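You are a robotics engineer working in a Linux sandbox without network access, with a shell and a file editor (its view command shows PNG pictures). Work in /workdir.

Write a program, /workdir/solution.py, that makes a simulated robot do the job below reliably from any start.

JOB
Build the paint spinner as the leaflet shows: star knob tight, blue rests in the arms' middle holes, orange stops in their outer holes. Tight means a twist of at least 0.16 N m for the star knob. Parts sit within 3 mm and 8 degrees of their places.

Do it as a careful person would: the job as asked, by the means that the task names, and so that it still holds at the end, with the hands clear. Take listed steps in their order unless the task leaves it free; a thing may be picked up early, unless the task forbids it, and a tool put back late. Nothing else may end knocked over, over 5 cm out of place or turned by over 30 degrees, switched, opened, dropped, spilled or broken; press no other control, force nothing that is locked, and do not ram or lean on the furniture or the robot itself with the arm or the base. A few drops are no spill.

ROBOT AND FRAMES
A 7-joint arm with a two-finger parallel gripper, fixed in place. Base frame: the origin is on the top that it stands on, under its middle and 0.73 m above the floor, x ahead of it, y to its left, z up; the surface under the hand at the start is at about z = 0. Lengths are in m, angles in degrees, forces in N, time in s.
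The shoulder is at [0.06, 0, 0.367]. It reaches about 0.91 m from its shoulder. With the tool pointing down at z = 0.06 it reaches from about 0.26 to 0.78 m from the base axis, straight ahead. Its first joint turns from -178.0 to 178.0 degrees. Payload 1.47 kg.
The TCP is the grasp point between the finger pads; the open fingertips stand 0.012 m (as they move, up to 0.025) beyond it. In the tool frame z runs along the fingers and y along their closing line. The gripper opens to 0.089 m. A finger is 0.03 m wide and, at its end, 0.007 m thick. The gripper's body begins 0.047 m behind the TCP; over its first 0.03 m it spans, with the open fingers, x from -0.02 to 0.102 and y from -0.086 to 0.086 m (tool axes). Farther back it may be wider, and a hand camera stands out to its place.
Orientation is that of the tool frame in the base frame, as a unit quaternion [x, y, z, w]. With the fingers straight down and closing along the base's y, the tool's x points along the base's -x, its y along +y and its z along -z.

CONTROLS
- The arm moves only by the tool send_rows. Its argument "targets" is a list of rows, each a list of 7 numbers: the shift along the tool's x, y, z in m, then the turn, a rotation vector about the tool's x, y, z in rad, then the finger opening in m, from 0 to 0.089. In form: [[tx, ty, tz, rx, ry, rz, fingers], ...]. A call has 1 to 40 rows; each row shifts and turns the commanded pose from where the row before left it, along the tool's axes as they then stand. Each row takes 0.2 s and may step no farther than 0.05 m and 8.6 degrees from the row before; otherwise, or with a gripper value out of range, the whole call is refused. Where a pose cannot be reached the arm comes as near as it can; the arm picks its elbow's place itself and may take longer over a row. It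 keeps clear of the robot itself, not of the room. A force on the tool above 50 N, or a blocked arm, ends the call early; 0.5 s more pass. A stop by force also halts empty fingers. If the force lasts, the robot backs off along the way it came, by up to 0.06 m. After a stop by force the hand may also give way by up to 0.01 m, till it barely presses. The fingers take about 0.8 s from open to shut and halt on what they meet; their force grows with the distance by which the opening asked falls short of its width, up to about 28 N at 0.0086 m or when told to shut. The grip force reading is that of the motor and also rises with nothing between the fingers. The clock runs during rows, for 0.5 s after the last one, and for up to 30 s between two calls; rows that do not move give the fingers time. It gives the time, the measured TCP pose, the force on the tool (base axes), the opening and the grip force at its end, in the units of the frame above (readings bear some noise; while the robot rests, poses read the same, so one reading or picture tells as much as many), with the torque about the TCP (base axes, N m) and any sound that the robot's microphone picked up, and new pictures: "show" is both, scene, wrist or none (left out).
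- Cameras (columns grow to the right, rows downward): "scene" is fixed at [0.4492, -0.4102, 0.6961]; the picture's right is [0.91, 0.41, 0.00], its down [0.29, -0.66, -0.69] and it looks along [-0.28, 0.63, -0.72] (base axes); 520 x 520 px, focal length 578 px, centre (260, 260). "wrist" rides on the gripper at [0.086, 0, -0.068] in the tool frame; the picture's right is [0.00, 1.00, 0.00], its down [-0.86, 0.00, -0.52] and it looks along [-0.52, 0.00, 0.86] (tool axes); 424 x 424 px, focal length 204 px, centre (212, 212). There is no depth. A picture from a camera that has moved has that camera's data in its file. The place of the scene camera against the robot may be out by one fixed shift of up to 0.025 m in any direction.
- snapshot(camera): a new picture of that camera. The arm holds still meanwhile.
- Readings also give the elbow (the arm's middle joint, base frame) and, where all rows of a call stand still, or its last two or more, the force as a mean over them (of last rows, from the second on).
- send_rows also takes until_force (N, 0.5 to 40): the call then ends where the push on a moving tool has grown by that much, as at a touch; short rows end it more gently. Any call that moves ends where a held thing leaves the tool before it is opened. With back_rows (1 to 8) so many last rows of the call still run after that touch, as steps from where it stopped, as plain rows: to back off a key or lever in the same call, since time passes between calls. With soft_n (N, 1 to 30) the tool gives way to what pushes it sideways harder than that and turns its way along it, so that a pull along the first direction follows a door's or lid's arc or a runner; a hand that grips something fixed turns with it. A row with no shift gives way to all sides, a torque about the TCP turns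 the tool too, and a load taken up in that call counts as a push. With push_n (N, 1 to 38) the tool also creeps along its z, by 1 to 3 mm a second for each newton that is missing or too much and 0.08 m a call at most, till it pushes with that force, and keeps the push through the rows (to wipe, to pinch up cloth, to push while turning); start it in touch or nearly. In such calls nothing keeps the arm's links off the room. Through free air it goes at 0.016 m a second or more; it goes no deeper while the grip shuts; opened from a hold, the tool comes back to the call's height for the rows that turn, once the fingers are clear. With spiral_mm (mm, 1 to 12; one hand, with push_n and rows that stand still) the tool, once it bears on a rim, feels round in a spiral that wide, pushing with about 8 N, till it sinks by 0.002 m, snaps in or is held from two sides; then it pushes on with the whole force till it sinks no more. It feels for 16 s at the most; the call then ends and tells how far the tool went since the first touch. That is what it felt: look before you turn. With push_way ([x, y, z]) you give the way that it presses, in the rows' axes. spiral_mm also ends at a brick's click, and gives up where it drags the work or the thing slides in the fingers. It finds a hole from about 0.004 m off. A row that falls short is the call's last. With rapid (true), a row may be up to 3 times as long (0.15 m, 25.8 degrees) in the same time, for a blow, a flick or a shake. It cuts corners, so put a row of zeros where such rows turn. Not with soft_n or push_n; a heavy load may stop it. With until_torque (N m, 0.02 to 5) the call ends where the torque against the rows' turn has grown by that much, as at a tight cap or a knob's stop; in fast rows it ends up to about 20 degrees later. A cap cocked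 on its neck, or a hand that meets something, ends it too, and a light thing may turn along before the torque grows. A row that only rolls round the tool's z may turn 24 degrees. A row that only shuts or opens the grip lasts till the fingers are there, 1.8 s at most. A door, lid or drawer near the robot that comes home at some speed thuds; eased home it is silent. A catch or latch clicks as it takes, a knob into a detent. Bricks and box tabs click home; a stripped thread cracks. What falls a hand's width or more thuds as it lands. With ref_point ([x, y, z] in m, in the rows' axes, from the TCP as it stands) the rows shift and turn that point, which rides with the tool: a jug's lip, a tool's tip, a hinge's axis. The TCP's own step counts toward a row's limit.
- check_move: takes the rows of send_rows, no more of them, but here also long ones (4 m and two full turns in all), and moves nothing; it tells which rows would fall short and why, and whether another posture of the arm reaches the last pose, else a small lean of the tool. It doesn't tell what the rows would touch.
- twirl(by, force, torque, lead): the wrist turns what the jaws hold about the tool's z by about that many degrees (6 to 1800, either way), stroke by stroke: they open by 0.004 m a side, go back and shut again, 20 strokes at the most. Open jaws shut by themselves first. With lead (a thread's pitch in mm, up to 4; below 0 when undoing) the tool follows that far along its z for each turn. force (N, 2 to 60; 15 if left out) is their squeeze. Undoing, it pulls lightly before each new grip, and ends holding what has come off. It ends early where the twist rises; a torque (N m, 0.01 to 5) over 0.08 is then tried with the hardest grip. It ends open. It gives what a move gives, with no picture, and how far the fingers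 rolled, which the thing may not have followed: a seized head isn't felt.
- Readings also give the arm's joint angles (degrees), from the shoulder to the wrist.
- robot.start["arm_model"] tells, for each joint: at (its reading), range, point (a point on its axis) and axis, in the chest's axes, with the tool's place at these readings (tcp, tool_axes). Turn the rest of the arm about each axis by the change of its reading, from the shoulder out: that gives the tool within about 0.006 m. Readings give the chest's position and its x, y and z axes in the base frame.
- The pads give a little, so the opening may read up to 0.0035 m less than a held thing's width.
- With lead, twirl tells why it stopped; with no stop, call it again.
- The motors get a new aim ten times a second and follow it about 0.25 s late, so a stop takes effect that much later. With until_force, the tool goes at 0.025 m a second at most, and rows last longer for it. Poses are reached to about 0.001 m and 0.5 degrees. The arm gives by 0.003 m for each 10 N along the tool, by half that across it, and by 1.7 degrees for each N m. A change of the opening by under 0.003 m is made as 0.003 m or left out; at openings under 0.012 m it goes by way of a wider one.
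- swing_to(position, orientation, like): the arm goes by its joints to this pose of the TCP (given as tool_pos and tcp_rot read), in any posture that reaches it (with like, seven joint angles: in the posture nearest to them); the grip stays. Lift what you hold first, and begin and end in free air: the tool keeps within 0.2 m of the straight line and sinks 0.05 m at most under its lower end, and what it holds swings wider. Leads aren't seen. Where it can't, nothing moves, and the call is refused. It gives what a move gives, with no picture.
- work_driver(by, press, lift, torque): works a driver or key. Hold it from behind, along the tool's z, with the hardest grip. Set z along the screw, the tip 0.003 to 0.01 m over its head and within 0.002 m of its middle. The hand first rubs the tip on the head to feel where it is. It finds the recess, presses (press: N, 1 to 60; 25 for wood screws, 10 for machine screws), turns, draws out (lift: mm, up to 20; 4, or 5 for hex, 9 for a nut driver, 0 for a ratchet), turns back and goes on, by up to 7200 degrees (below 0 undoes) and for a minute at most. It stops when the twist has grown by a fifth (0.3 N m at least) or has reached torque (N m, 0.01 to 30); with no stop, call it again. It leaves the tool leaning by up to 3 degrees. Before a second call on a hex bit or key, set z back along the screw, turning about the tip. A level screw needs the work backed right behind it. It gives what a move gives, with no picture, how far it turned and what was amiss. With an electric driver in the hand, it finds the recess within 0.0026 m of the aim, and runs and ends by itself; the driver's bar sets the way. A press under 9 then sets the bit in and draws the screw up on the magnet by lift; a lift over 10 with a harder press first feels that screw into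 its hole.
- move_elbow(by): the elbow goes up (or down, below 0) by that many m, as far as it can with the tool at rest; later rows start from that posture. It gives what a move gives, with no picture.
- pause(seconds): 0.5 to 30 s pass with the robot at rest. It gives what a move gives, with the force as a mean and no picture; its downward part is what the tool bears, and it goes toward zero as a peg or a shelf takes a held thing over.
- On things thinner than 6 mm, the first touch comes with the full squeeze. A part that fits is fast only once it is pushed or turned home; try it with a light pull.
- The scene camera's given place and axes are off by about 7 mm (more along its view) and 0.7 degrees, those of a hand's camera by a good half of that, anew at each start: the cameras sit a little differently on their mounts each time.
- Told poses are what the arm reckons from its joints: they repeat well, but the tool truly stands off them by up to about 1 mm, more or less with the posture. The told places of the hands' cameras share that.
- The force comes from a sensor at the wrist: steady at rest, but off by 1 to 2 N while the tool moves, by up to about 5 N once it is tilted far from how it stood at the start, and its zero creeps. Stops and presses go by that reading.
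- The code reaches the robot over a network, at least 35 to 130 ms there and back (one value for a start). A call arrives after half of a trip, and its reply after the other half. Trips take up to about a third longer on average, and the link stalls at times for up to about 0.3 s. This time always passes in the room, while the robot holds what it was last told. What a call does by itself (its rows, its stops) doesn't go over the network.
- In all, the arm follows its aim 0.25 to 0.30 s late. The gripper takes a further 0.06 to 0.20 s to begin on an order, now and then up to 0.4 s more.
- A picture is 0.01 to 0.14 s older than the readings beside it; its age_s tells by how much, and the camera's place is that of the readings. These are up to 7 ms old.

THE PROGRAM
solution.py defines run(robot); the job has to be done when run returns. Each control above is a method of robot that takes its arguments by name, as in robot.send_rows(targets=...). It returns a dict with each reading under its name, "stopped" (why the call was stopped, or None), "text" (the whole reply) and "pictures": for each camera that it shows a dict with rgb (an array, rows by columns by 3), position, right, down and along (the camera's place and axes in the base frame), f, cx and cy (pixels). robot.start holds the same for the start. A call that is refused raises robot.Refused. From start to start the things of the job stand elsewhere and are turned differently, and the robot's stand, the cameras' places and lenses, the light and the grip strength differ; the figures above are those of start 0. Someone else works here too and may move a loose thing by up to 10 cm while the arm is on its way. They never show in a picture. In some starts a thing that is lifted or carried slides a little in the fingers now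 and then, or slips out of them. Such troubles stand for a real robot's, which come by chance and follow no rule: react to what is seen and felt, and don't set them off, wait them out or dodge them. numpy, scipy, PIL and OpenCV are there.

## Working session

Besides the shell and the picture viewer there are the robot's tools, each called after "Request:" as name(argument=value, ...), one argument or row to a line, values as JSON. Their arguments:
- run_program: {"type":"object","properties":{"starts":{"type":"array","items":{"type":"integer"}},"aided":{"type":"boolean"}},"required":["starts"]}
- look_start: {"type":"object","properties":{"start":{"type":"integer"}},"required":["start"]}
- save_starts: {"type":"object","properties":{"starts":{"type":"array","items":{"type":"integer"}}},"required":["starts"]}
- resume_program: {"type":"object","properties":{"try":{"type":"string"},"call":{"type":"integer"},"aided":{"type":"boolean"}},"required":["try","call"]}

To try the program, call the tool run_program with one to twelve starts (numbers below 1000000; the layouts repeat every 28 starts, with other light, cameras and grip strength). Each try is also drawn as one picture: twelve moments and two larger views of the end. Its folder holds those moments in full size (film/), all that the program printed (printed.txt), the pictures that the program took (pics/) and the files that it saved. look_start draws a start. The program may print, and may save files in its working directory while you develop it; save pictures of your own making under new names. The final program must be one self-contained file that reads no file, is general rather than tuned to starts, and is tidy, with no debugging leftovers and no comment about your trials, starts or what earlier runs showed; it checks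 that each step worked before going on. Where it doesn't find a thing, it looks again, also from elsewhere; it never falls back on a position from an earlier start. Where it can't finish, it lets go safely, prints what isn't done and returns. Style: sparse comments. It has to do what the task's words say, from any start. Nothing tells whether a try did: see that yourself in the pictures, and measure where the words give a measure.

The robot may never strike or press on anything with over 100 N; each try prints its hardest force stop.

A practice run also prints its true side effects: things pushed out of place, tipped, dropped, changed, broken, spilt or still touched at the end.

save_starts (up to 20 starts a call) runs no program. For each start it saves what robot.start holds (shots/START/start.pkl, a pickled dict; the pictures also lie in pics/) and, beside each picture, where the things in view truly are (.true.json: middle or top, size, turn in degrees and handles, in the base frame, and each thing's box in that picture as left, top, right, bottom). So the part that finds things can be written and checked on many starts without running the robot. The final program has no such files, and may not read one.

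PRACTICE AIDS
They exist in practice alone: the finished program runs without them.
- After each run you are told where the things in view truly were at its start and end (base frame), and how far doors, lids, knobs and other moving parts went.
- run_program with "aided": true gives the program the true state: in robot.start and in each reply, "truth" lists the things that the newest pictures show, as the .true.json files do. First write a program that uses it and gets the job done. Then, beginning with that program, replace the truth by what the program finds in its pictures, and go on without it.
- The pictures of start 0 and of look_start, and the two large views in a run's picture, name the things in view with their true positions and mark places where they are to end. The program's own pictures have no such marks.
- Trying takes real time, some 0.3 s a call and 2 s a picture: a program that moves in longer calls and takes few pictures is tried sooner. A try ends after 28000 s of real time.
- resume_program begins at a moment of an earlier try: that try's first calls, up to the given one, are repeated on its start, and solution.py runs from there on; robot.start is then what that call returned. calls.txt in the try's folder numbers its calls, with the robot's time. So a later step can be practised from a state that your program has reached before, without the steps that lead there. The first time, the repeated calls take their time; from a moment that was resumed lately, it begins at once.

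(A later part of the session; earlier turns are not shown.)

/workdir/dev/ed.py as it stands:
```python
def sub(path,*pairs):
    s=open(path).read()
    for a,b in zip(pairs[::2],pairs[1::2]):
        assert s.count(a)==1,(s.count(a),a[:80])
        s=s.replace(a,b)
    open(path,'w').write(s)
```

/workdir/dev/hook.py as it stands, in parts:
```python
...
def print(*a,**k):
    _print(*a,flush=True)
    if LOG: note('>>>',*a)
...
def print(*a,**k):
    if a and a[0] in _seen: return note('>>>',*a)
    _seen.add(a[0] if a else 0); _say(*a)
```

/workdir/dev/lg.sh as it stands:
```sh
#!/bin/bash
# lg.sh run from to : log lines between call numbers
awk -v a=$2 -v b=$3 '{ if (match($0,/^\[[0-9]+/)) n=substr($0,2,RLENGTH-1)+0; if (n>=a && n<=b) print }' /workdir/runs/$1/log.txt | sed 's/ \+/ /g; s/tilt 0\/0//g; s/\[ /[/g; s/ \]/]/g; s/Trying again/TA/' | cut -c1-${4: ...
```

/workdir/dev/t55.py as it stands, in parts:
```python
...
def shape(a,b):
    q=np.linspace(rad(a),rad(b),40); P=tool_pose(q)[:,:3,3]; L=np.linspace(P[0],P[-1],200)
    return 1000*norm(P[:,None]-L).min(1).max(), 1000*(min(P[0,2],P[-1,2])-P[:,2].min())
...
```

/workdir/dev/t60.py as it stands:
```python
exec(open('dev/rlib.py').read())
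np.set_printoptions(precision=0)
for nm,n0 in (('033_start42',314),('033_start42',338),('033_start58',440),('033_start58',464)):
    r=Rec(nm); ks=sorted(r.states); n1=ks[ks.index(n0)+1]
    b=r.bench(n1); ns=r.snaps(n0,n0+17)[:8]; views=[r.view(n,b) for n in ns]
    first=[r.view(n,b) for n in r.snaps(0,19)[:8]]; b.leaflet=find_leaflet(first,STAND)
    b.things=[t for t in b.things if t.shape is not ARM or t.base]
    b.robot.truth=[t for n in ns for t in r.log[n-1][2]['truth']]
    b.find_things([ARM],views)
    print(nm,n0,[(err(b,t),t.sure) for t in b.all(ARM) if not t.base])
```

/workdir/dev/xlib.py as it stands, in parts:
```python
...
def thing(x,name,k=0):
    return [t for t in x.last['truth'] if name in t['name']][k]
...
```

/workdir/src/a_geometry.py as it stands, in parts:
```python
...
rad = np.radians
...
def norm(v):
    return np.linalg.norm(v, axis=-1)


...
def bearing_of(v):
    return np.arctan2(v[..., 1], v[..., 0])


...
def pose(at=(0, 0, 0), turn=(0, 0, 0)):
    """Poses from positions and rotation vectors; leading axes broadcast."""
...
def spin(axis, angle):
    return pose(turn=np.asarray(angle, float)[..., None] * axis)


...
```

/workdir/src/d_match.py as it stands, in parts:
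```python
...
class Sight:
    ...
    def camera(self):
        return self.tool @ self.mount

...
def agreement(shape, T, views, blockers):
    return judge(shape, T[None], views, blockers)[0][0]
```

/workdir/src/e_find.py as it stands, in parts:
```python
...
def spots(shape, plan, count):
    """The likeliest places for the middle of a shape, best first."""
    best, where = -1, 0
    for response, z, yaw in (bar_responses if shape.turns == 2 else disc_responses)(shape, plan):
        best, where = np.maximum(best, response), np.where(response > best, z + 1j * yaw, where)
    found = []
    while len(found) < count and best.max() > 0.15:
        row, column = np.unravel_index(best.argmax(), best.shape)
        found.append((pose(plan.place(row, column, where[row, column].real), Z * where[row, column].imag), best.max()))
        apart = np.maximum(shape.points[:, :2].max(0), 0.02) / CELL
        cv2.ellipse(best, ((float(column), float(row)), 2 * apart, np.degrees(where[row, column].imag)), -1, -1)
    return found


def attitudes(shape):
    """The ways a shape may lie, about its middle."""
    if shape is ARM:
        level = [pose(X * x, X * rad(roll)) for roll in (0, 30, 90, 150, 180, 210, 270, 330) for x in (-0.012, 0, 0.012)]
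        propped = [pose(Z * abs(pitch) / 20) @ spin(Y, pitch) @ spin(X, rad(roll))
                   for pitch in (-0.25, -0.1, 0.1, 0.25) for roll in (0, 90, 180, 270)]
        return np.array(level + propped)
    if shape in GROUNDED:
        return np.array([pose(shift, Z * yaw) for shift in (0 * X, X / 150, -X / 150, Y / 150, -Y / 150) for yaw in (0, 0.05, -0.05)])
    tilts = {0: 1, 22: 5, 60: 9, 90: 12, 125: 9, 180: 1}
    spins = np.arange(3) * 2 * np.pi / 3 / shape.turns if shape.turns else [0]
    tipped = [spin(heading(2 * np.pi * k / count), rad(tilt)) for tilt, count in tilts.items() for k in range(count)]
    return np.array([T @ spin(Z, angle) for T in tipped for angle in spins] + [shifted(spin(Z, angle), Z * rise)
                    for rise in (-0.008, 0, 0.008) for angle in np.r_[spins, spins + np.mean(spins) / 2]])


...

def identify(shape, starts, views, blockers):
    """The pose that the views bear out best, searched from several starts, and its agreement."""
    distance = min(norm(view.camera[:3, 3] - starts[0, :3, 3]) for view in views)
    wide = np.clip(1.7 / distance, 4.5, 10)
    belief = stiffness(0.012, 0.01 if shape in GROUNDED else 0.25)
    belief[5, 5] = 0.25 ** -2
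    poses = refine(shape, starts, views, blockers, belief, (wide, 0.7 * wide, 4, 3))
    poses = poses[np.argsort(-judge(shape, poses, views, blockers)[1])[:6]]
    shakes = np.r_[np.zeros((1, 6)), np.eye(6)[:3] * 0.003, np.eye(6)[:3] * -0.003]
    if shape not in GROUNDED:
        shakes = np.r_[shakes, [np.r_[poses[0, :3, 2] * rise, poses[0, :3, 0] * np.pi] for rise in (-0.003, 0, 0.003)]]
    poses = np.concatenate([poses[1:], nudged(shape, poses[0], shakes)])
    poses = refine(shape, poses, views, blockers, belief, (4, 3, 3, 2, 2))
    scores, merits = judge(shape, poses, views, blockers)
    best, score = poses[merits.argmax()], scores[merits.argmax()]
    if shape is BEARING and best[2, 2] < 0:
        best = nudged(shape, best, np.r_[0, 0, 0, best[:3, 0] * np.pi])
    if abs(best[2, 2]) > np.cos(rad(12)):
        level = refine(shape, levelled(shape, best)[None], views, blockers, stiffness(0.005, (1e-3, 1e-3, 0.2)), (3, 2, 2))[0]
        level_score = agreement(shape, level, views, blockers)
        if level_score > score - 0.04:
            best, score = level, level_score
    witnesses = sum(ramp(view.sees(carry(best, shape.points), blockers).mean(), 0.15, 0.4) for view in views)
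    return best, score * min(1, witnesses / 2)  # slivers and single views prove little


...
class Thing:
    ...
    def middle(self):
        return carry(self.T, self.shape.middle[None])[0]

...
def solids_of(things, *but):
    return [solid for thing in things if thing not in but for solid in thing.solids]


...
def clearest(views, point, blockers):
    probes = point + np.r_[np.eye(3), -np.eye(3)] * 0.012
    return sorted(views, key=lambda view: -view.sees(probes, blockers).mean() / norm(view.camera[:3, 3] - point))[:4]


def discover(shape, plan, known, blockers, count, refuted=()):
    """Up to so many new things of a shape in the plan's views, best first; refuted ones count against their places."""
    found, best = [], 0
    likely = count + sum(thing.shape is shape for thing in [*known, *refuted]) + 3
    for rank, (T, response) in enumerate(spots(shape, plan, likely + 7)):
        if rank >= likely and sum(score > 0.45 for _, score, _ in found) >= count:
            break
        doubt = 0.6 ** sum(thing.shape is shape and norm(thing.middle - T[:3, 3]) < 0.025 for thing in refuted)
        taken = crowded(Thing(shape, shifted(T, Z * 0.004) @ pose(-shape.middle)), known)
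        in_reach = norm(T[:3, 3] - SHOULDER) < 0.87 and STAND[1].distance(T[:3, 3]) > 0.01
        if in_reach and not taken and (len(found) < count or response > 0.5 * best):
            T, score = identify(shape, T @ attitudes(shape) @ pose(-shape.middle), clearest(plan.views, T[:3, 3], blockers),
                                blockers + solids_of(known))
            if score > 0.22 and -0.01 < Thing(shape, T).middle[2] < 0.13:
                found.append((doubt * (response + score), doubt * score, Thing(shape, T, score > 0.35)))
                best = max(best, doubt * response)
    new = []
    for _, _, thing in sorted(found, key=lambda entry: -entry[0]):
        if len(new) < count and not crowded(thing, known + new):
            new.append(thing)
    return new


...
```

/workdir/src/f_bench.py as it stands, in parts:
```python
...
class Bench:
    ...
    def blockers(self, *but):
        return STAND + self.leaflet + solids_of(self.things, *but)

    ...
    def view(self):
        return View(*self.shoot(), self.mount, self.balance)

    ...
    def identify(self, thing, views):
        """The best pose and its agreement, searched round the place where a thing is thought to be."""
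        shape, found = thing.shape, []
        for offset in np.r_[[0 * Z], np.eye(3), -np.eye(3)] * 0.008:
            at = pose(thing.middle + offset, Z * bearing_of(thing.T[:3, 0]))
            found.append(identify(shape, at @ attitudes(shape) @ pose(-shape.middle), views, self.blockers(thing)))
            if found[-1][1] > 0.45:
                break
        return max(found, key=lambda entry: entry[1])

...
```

View /workdir/pics/m.png

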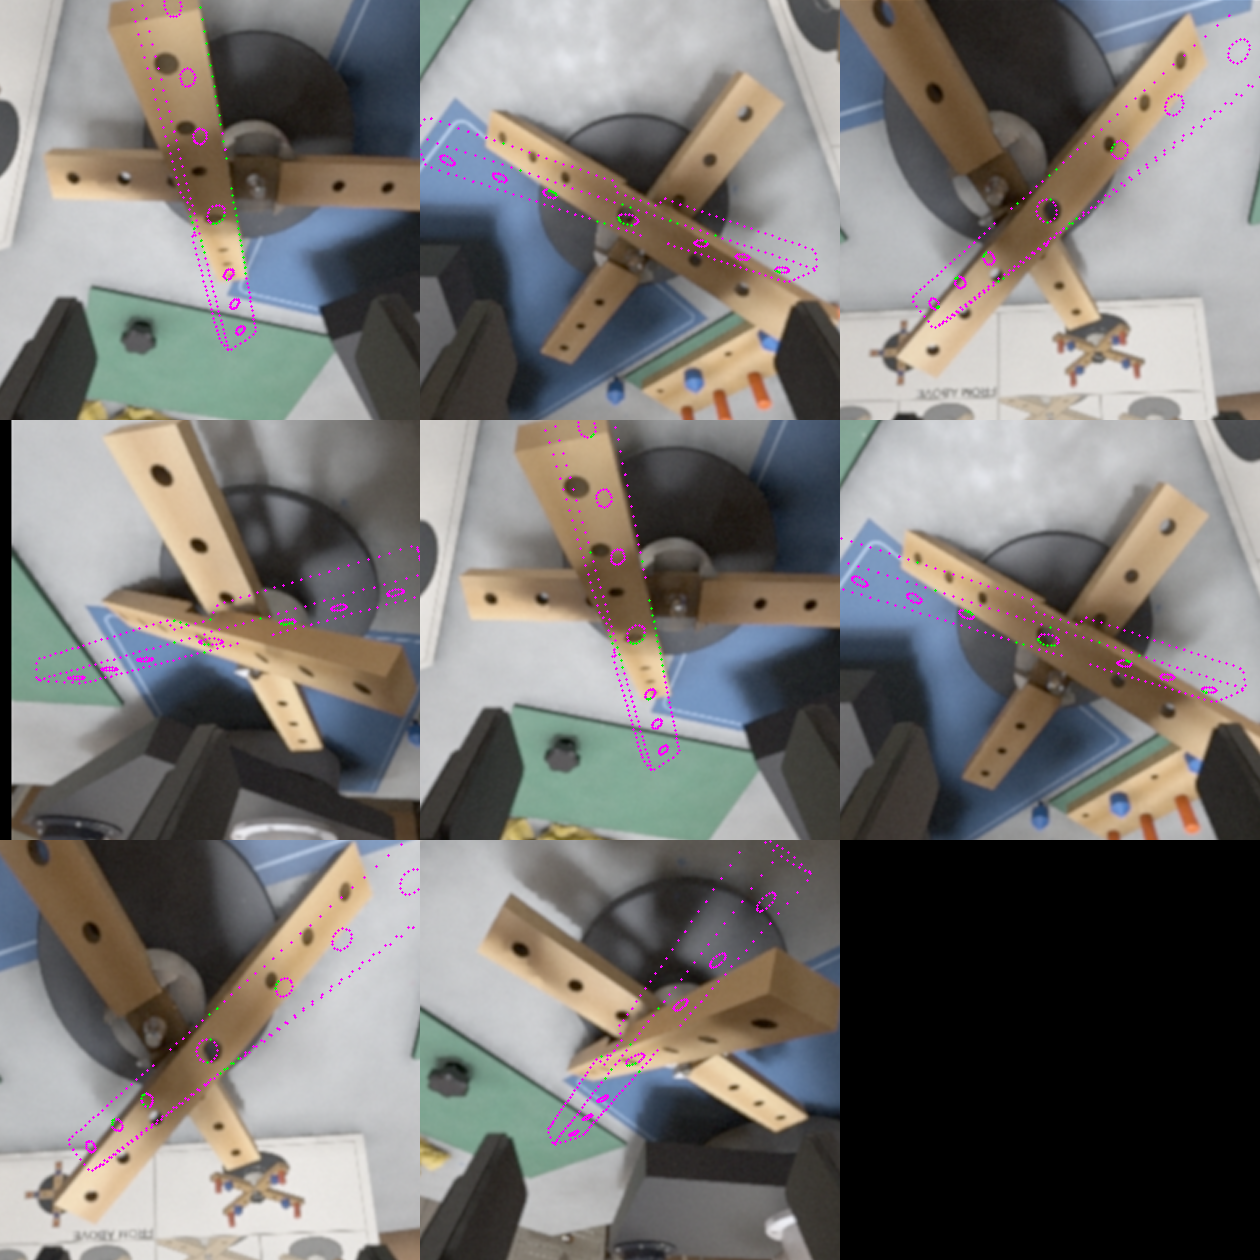

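```bash
cd /workdir && export OMP_NUM_THREADS=1 OPENBLAS_NUM_THREADS=1 && cat > /tmp/e3.py <<'E'
exec(open('dev/ed.py').read())
sub('src/e_find.py',
'''def attitudes(shape):
    """The ways a shape may lie, about its middle."""
''','''def attitudes(shape, height):
    """The ways a shape may lie, about its middle at that height."""
''',
'''        propped = [pose(Z * abs(pitch) / 20) @ spin(Y, pitch) @ spin(X, rad(roll))
                   for pitch in (-0.25, -0.1, 0.1, 0.25) for roll in (0, 90, 180, 270)]
''','''        propped = [pose(Z * (0.009 + 0.12 * pitch - height)) @ spin(Y, way * pitch) @ spin(X, rad(roll))
                   for pitch in (0.1, 0.22, 0.36, 0.52) for way in (1, -1) for roll in (0, 90, 180, 270)]
''',
'''            T, score = identify(shape, T @ attitudes(shape) @ pose(-shape.middle), clearest(plan.views, T[:3, 3], blockers),
                                blockers + solids_of(known))
''','''            T, score = identify(shape, T, clearest(plan.views, T[:3, 3], blockers), blockers + solids_of(known))
''',
'''def identify(shape, starts, views, blockers):
    """The pose that the views bear out best, searched from several starts, and its agreement."""
    distance = min(norm(view.camera[:3, 3] - starts[0, :3, 3]) for view in views)
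''','''def identify(shape, spot, views, blockers):
    """The pose that the views bear out best, with the shape's middle near a spot, and its agreement."""
    starts = spot @ attitudes(shape, spot[2, 3]) @ pose(-shape.middle)
    distance = min(norm(view.camera[:3, 3] - spot[:3, 3]) for view in views)
''')
sub('src/f_bench.py','''        shape, found = thing.shape, []
''','''        found = []
''','''            at = pose(thing.middle + offset, Z * bearing_of(thing.T[:3, 0]))
            found.append(identify(shape, at @ attitudes(shape) @ pose(-shape.middle), views, self.blockers(thing)))
''','''            spot = pose(thing.middle + offset, Z * bearing_of(thing.T[:3, 0]))
            found.append(identify(thing.shape, spot, views, self.blockers(thing)))
''')
E
python3 /tmp/e3.py; python3 dev/t60.py; dev/mk.sh "RESUME=('033_start42',314); STOP_AT=430"
```

```text
033_start42 314 [('err [-0. -1.  0.] tilt 149/149 yaw 0.5 true [253. 246.  70.]', np.True_)]
033_start42 338 [('err [-28.   8. -19.] tilt 165/149 yaw -10.3 true [253. 246.  70.]', np.False_)]
033_start58 440 [('err [-0. -2.  1.] tilt 149/149 yaw -0.3 true [233. 258.  70.]', np.True_)]
033_start58 464 [('err [-22.   1. -14.] tilt 165/149 yaw -10.6 true [233. 258.  70.]', np.False_)]
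```

Request:
resume_program(
  try="033_start42",
  call=314,
  aided=true,
)

```text
start 42: the program ran to its end; ended at 882 s after 130 calls; force stops 0; side effects: none; picture: runs/038_start42/film.png
truly, at the start (base frame, m): spinner foot middle [0.226, 0.184, 0.043], turned -45.0 degrees; thrust bearing middle [0.181, 0.445, 0.011], turned 157.0 degrees; spinner hub middle [0.07, 0.334, 0.024], turned -44.0 degrees; spinner arm middle [-0.011, 0.427, 0.015], turned 46.0 degrees; spinner arm middle [0.029, 0.388, 0.015], turned 46.0 degrees; blue canvas rest middle [0.243, -0.023, 0.017], turned -94.0 degrees; blue canvas rest middle [0.33, 0.018, 0.027], turned -45.0 degrees; blue canvas rest middle [0.445, 0.004, 0.017], turned -78.0 degrees; blue canvas rest middle [0.397, 0.086, 0.027], turned -45.0 degrees; orange canvas stop middle [0.331, -0.051, 0.034], turned -45.0 degrees; orange canvas stop middle [0.365, -0.017, 0.034], turned -45.0 degrees; orange canvas stop middle [0.399, 0.017, 0.034], turned -45.0 degrees; orange canvas stop middle [0.455, 0.091, 0.01], turned -48.0 degrees; star knob middle [0.134, 0.398, 0.02], turned -44.0 degrees; spinner leaflet middle [0.477, 0.33, 0.133], turned -55.0 degrees
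truly, at the end (base frame, m): spinner foot middle [0.257, 0.214, 0.043], turned -46.0 degrees; spinner hub middle [0.257, 0.213, 0.052], turned -121.0 degrees; spinner arm middle [0.256, 0.213, 0.065], turned 60.0 degrees; spinner arm middle [0.256, 0.213, 0.065], turned 150.0 degrees; blue canvas rest middle [0.243, -0.023, 0.017], turned -94.0 degrees; blue canvas rest middle [0.33, 0.018, 0.027], turned -45.0 degrees; blue canvas rest middle [0.297, 0.282, 0.077], turned -142.0 degrees; blue canvas rest middle [0.397, 0.086, 0.027], turned -45.0 degrees; orange canvas stop middle [0.331, -0.051, 0.034], turned -45.0 degrees; orange canvas stop middle [0.365, -0.017, 0.034], turned -45.0 degrees; orange canvas stop middle [0.399, 0.017, 0.034], turned -45.0 degrees; orange canvas stop middle [0.455, 0.091, 0.01], turned -48.0 degrees; star knob middle [0.257, 0.214, 0.085], turned -69.0 degrees; spinner leaflet middle [0.477, 0.33, 0.133], turned -55.0 degrees; peg board middle [0.364, 0.018, 0.011], turned -45.0 degrees; spinner parts board middle [0.038, 0.38, 0.004], turned -44.0 degrees
END calls 444 pictures 120
```

```bash
cd /workdir && dev/lg.sh 038_start42 314 700 170
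```

```text
[328 528s] spinner 6 True err [-0.5 -0.6 0.8] |err [-0.2 -0.9 0.8]  yaw -0.5
[333 539s] spinner 2 True err [-0.8 -1. 0.2] |err [-0.4 -0.8 0.4]  yaw -0.3
[337 547s] spinner 4 True err [-0.9 -0.9 0.4] |err [-0.4 -0.8 0.5]  yaw -0.3
[337 547s] inspected 0 0
[337 547s] stock {} leaflet 3 cloths 6
[342 573s] identify arm 2 0.65 err [-0.4 -1. 0.1] tilt 149/149 yaw 0.5 true [253. 246. 70.]
[344 577s] identify arm 3 0.63 err [-0.4 -0.9 0.2] tilt 149/149 yaw 0.5 true [253. 246. 70.]
[348 583s] confirm err [-0.3 -0.8 0.6] tilt 149/149 yaw 0.4 true [253. 246. 70.]
[352 591s] grasp arm tool az 161 lean -31 side 1 grip [45.1 -0. 12.9] pitch 180.0 w 0.0281
[358 600s] in hand 0.66 err [-0.2 -0.7 0.7] tilt 180/179 yaw -0.3 tool az -30 lean 0 side -0 grip [45.1 0. 12.9] pitch 179.9 w 0.0281
[358 600s] spinner 1 True err [-1. -1.2 0.3] |err [-0.5 -1. 0.7]  yaw -0.2
[366 612s] lower True 0.8 [0.7, 2.0, 2.4] [-0. 0. 0.]
[373 620s] spinner 2 True err [-1.2 -1. 0.2] |err [-0.1 -0.9 0.8]  yaw -0.2
[373 620s] seat arm -0.0 0.64 err [-0.3 -1. 0.1] tilt 180/0 yaw 90.0 true [256. 214. 65.]
[373 620s] MOUNTED arm
[377 626s] identify star knob 2 0.45 err [-0.2 -1.3 0.8]  true [134. 398. 20.]
[379 632s] identify star knob 3 0.43 err [-0.2 -1.3 0.7]  true [134. 398. 20.]
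[383 644s] confirm err [-0. -1.3 0.8]  true [134. 398. 20.]
[387 650s] grasp star knob tool az 76 lean 0 side 0 grip [0.1 0. 34.7] pitch -0.0 w 0.0347
[393 657s] in hand 0.37 err [-0.6 -1.4 -0.4] tilt 1/0 tool az 45 lean 0 side -0 grip [-0.1 0.2 35.2] pitch -0.4 w 0.0347
[393 657s] spinner 1 True err [-0.8 -0.9 0.2] |err [0. -0.9 0.6]  yaw -0.3|err [-0.1 -0.9 0.6] tilt 179/0 yaw -90.0
[399 666s] lower True 7.4 [-0.9, 0.3, 0.0] [0. -0. 0.]
 twirl [0.2564, 0.2134, 0.1125] 0.0512 fingers rolled: 720.0; strokes: 6
 twirl [0.2562, 0.2128, 0.1111] 0.0512 fingers rolled: 720.0; strokes: 6
 stop 405 twirl the twist at the wrist rose to the torque asked fo [-0.4, 0.6, -0.1] [0.2569, 0.2135, 0.1077]
 twirl [0.2569, 0.2135, 0.1077] 0.0515 fingers rolled: 673.0; strokes: 7; stopped: the twist at the wrist rose to the torque asked for
[412 840s] spinner 2 True err [-0.7 -1.7 -0.2] |err [0.2 -0.6 0.1] tilt 1/0 yaw 0.4|err [0.2 -0.6 0.3] tilt 179/0 yaw -89.2
[412 840s] seat star knob -0.2 0.46 err [-0.5 -1.6 -0.2]  true [257. 214. 85.]
[412 840s] MOUNTED star knob
[419 849s] identify blue rest 2 0.66 err [-0.8 -0.8 1.1]  true [445. 4. 17.]
[424 856s] confirm err [-0.9 -1.3 1.1]  true [445. 4. 17.]
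[428 862s] grasp blue rest tool az 123 lean 0 side 0 grip [0.1 0. 39.7] pitch 0.0 w 0.0221
[434 870s] in hand 0.52 err [0.4 -0.4 0.4]  tool az 59 lean -0 side 0 grip [0.6 0.1 40.1] pitch -0.2 w 0.0221
[434 870s] spinner 1 True err [-1.3 -2.5 -0.] |err [0.1 -0.7 0.3] tilt 1/0 yaw 0.5|err [-0.1 -1.1 -0.1] tilt 179/0 yaw -89.2
[440 878s] lower True -1.1 [-0.5, 0.5, 0.7] [0. -0. 0.]
[444 882s] spinner 1 True err [-1.7 -2.3 -0.] |err [-0.2 -0.7 -0.] tilt 1/0 yaw -0.6|err [-0.4 -1. -0.2] tilt 179/0 yaw 89.7
[444 882s] seat blue rest 0.1 0.67 err [-0.2 -0.8 -0.3]  true [297. 282. 77.]
[444 882s] MOUNTED blue rest
>>> END calls 444 pictures 120
```

```bash
cd /workdir && rm -rf src_038 && cp -r src src_038 && cat src/*.py > /tmp/final.py && python3 -m pyflakes /tmp/final.py 2>&1 | head; python3 - <<'E'
import ast,re,collections
src=open('/tmp/final.py').read(); t=ast.parse(src)
names=collections.Counter(re.findall(r'[A-Za-z_][A-Za-z_0-9]*',src))
print('once:',[n for n in {x.name for x in ast.walk(t) if isinstance(x,(ast.FunctionDef,ast.ClassDef))}|{x.id for x in ast.walk(t) if isinstance(x,ast.Name) and isinstance(x.ctx,ast.Store)}|{x.attr for x in ast.walk(t) if isinstance(x,ast.Attribute) and isinstance(x.ctx,ast.Store)} if names[n]<2])
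for f in ast.walk(t):
    if isinstance(f,ast.FunctionDef):
        st={x.id for x in ast.walk(f) if isinstance(x,ast.Name) and isinstance(x.ctx,ast.Store)}|{a.arg for a in f.args.args}
        ld={x.id for x in ast.walk(f) if isinstance(x,ast.Name) and isinstance(x.ctx,ast.Load)}
        if st-ld-{'_','self'}: print(f.name,st-ld-{'_','self'})
L=[len(l) for l in src.split('\n')]; print(len(L),[(w,sum(l>w for l in L)) for w in (100,110,120,125,130,140)])
E
grep -n '.\{121,\}' src/*.py | cut -c1-30 | awk -F: '{print $1}' | uniq -c
```

```text
python3.13: No module named pyflakes
once: ['tilt_of', 'run']
hover {'before'}
2100 [(100, 244), (110, 134), (120, 60), (125, 32), (130, 13), (140, 1)]
      1 src/b_robot.py
      3 src/c_shapes.py
      1 src/d_match.py
     12 src/e_find.py
      9 src/f_bench.py
      6 src/g_holds.py
     28 src/h_build.py
```

```bash
cd /workdir && grep -n '.\{121,\}' src/*.py | sed 's/^src\///'; grep -n "poses=" src/*.py; grep -n "tilt_of" src/*.py
```

```text
b_robot.py:50:        for wide, thick, ahead, behind in ((0.0155, 0.008, 0, 0.02), (0.0155, 0.014, 0.012, 0.042), (0.014, 0.04, 0.04, 0.08)):
c_shapes.py:64:    solids = [cylinder(0.0275, 0, 0.022)] + [box((0.0143, 0.0143, 0.021), (0.0205, 0.0205, 0.031)).moved(T) for T in quarters]
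c_shapes.py:102:REST = make_peg("blue rest", "blue", [cylinder(0.011, PIN, 0.0253), cylinder(0.007, PIN, 0.029), cylinder(0.003, PIN, 0.034)],
c_shapes.py:113:LEAFLET = Shape("leaflet", "metal", [], prism(rectangle(0.149, LEAFLET_WIDTH / 2), -0.002, 0, T=LEANING @ pose(X * 0.154), spacing=0.008))
d_match.py:132:        inside, outside = (likeness("bluish", rgb) if colour == "blue" else like)[:, :-4], like[:, 4:]  # blur pales blue
e_find.py:30:        return sum(w * layer for w, layer in zip(weights, layers)) / (sum(weights) + 0.2), 1 - 0.2 / (sum(weights) + 0.2)
e_find.py:57:    return cv2.filter2D(np.float32(image), -1, np.float32(kernel / np.abs(kernel).sum()), borderType=cv2.BORDER_CONSTANT)
e_find.py:131:        level = [pose(X * x, X * rad(roll)) for roll in (0, 30, 90, 150, 180, 210, 270, 330) for x in (-0.012, 0, 0.012)]
e_find.py:136:        return np.array([pose(shift, Z * yaw) for shift in (0 * X, X / 150, -X / 150, Y / 150, -Y / 150) for yaw in (0, 0.05, -0.05)])
e_find.py:169:        level = refine(shape, levelled(shape, best)[None], views, blockers, stiffness(0.005, (1e-3, 1e-3, 0.2)), (3, 2, 2))[0]
e_find.py:178:    """The standing leaflet and the wall behind it as solids, from the features that its views share; empty if it isn't seen."""
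e_find.py:181:        keys, marks = sift.detectAndCompute(cv2.resize(np.uint8(np.minimum(view.fine.mean(-1), 255)), None, fx=2, fy=2), None)
e_find.py:209:    low, high = min(side[2] - 0.02, side[-3] - LEAFLET_WIDTH + 0.005), max(side[-3] + 0.02, side[2] + LEAFLET_WIDTH - 0.005)
e_find.py:211:    poses = refine(LEAFLET, starts, views, blockers, stiffness((0.003, 0.002, 0.001), (0.003, 0.003, 0.02)), (5, 4, 3, 2))
e_find.py:217:    solids += [box((0, -1, 0), (1, 1, 1)).moved(pose((0.2, end, 0), Z * rad(10) * np.sign(end - (low + high) / 2))) for end in (low, high)]
e_find.py:273:                    J = np.c_[-match.slope @ camera[:3, :3], np.cross(match.slope, match.points - camera[:3, 3]) @ camera[:3, :3],
e_find.py:317:    gaps = [solid.distance(core) + (0.003 if other.shape in boards else -0.003) for other in things for solid in other.solids]
f_bench.py:55:        turn, lean, u, v, far = grid(rad(np.arange(-160, 161, 40)), (0, -0.3, 0.35), (0, -0.45, 0.45), (-0.4, -0.05), (1, 1.3, 1.7))
f_bench.py:70:        cost = np.where(reached & (self.arm.gaps(q) > 0.02), cost[order] + strain(q) + 0.3 * norm(q - self.arm.q), np.inf)
f_bench.py:93:            q, reached = postures(pointing_down(SHOULDER + reach * heading(azimuth) + Z * 0.35, azimuth, rad(lean))[None])
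f_bench.py:115:        self.things = [thing for thing in self.things if thing.base or thing is self.foot or not self.gone(thing, views)]
f_bench.py:156:        return np.array([Match(thing.shape, T[None], view, self.blockers(thing), 2).totals(1)[:, 0] for view in views]).T
f_bench.py:172:            if score > enough and self.bears_out(thing, T, views[-3:], 0.22) and (len(views) > 2 or abs(T[2, 2]) > 0.999):
f_bench.py:211:        T = refine(FOOT, start[None], views, self.blockers(foot), stiffness((spread, spread, 0.0007), 1e-3), (5, 4, 3, 2, 2))[0]
f_bench.py:215:        rotor = sorted(self.mounted(ARM) or self.mounted(HUB), key=lambda thing: -self.showing(thing, thing.T, views)[1].sum())
f_bench.py:227:            starts = nudged(shape, start, np.outer(rad(np.arange(-span, span + 1, 3 if shape is ARM else 10)), np.eye(6)[5]))
g_holds.py:30:        along, depth, azimuth, side, lean = grid((0.045, 0.06, 0.08, 0.105), (0.0045, 0.002, -0.0005), (0, np.pi), (0, np.pi),
g_holds.py:39:    x, depth, azimuth, side, lean = grid((0, 0.005, 0.01), (0.003, 0.006), (0, np.pi), (0, np.pi), rad([0, 15, 30, 45, 60]))
g_holds.py:58:    x, depth, turn, lean = grid((0, -0.005, 0.005, -0.01, 0.01), (0.002, 0.006, 0.012), (0, np.pi), rad(np.arange(-75, 76, 15)))
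g_holds.py:112:        self.cost = np.where((down > steep) & (aslant < 0.6), np.reshape(costs, (-1, 1)) + 3 * (1 - down) + 2 * aslant, np.inf)
g_holds.py:129:        for spheres, share, least, ample in ((np.r_[finger_balls(self.width), finger_balls(narrow)], 0, self.least, 0.003),
g_holds.py:140:        roomy = np.minimum(self.gaps(tools, finger_balls(wide)), self.gaps(shifted(tools, 0.4 * self.rise * Z), finger_balls(wide))) \
h_build.py:64:        return any(solid.distance(points).min() < 0.004 for solid in solids_of(self.mounted(), thing) + self.foot.solids[2:])
h_build.py:67:        rise = max(rise, self.on_spinner(thing) * (entry_of(thing.shape) + 0.012 - thing.middle[2] + thing.shape.middle[2]))
h_build.py:84:        spots = pose(centre[:3, 3] * (1, 1, 0), Z * bearing_of(centre[:3, 0])) @ pose(np.c_[x, y, 0 * x], np.outer(yaw, Z))
h_build.py:88:            spots = spots[spots[:, :2, 3] @ side[:2] + np.abs(spots[:, :2, 0] @ side[:2]) * along[-1] + side[2] < -0.025]
h_build.py:90:        gaps = np.min([solid.distance(lines + Z * z).min(1) for solid in STAND + self.room(thing, *boards) for z in (0.01, 0.06)], 0)
h_build.py:108:            ways = [(spin(X, rad(side + lean)), 4 * (bool(side) != self.notch_down())) for side in (0, 180) for lean in (0, 55, -55)]
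h_build.py:110:            ways += [(turn @ spin(Y, rad(tilt)), 0) for turn in SPINS[::3] for tilt in ((75, 100) if shape is KNOB else (90,))]
h_build.py:136:            if self.arm.travel(access.q[i]) and self.arm.can_follow([way_out(access.tools[i], access.rise)[0], access.tools[i]]):
h_build.py:209:        x, z, pitch, turn = grid((0, -0.005, 0.005), (0, -0.004, 0.004, 0.009), rad([0, -8, 8, -18, 18, -32, 32]), turns)
h_build.py:212:        poses = refine(shape, slipped, [view], blockers, stiffness((0.0015, 0.0008, 0.0012), spread, tool), (5, 4, 3, 2, 2))
h_build.py:226:        if not self.arm.feel(self.retreat, 0.005, 4) and not self.arm.feel(shifted(access.tools[i], Z * 0.005), 0.003, 3):
h_build.py:270:                if reached.all() and self.arm.gaps(q[:-1], WIDTH[ARM], np.zeros((0, 4)), self.room(thing)).min() > 0.004:
h_build.py:276:        pick, stand = self.pick_access(thing, grips), Access(WIDTH[ARM], places, grips, self.room(thing), 0.03, steep=-0.4)
h_build.py:280:                if poses[0, 2, 2] * thing.T[2, 2] > 0.7 and choose(grips, costs, stand, Access(WIDTH[ARM], poses, grips, self.room(thing), 0.02)) is not None:
h_build.py:290:        self.grip = inverse(self.arm.T) @ shifted(laid, (held_end(self.arm.T @ self.grip) - spots[i[0], :3, 3]) * (1, 1, 0))
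h_build.py:386:        poses = refine(shape, starts, views, blockers, stiffness((0.0008, 0.0008, 0.0015), (0.02, 0.02, 0.1)), (4, 3, 2, 2))
h_build.py:431:        spoke = np.r_[balls((0.03, 0, 0.066), (0.112, 0, 0.066), 0.017, 5), [[0.11, 0, 0.105, 0.02], [0.1, 0, 0.15, 0.03]]]
h_build.py:439:        far, way = np.c_[[0, 0], grid(np.r_[np.arange(0.016, 0.05, 0.0075), np.arange(0.06, 0.17, 0.015)], rad(np.arange(0, 360, 15)))]
h_build.py:443:        gaps = np.array([clearance(path, [solid]) for solid in solids_of(loose) + self.cloths + self.leaflet + STAND[1:2]])
h_build.py:449:        frames = pose((here + shifts)[:, None, None], (turns + (bearing_of(rotor[0].T[:3, 0]) if rotor else 0))[..., None] * Z)
h_build.py:451:        cost = effort[:, None, None] + 40 * ramp(gaps, 0.004, -0.02) + 9 * ramp(gaps, 0.018, 0.002) ** 2 + ramp(gaps, 0.04, 0)
h_build.py:456:        cost += 8 * ramp(norm(tips - SHOULDER).min(-1), 0.24, 0.1) ** 2 + 10 * ramp(norm(tips - SHOULDER).max(-1), 0.68, 0.78)
h_build.py:461:        aside, along = np.sort(np.abs(carry(inverse(frames[:1] if rides else frames), part.middle[None])[..., 0, :2])).transpose(3, 0, 1, 2)
h_build.py:463:        options = [(row.min(), shift, turns.flat[row.argmin()]) for shift, row in zip(shifts, cost)] + [(cost[0, 0, 0], shifts[0], 0)]
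h_build.py:481:        ends = [Access(width, (T @ thing.T)[None], grips, solids + [solid.moved(T) for solid in riders], rise) for T in (np.eye(4), change)]
h_build.py:488:        width, band = (WIDTH[KNOB], (0.086, 0.095)) if self.mounted(KNOB) else (0.012 if top < 0.06 else 0.009, (top, STUD_TOP))
h_build.py:489:        grips, costs = round_holds(width, band, (band[0] + 0.008, band[1] - 0.005), bearing_of(shift) + rad([45, 90, 135, -45, -90, -135]))
h_build.py:573:        turns = {HUB: range(0, 90, 15), ARM: range(-60, 61, 6) if self.mounted(ARM) else range(0, 180, 6)}.get(shape, [0])
src/d_match.py:158:def refine(shape, starts, views, blockers, belief, reaches, poses=None):
src/a_geometry.py:78:def tilt_of(T):
```

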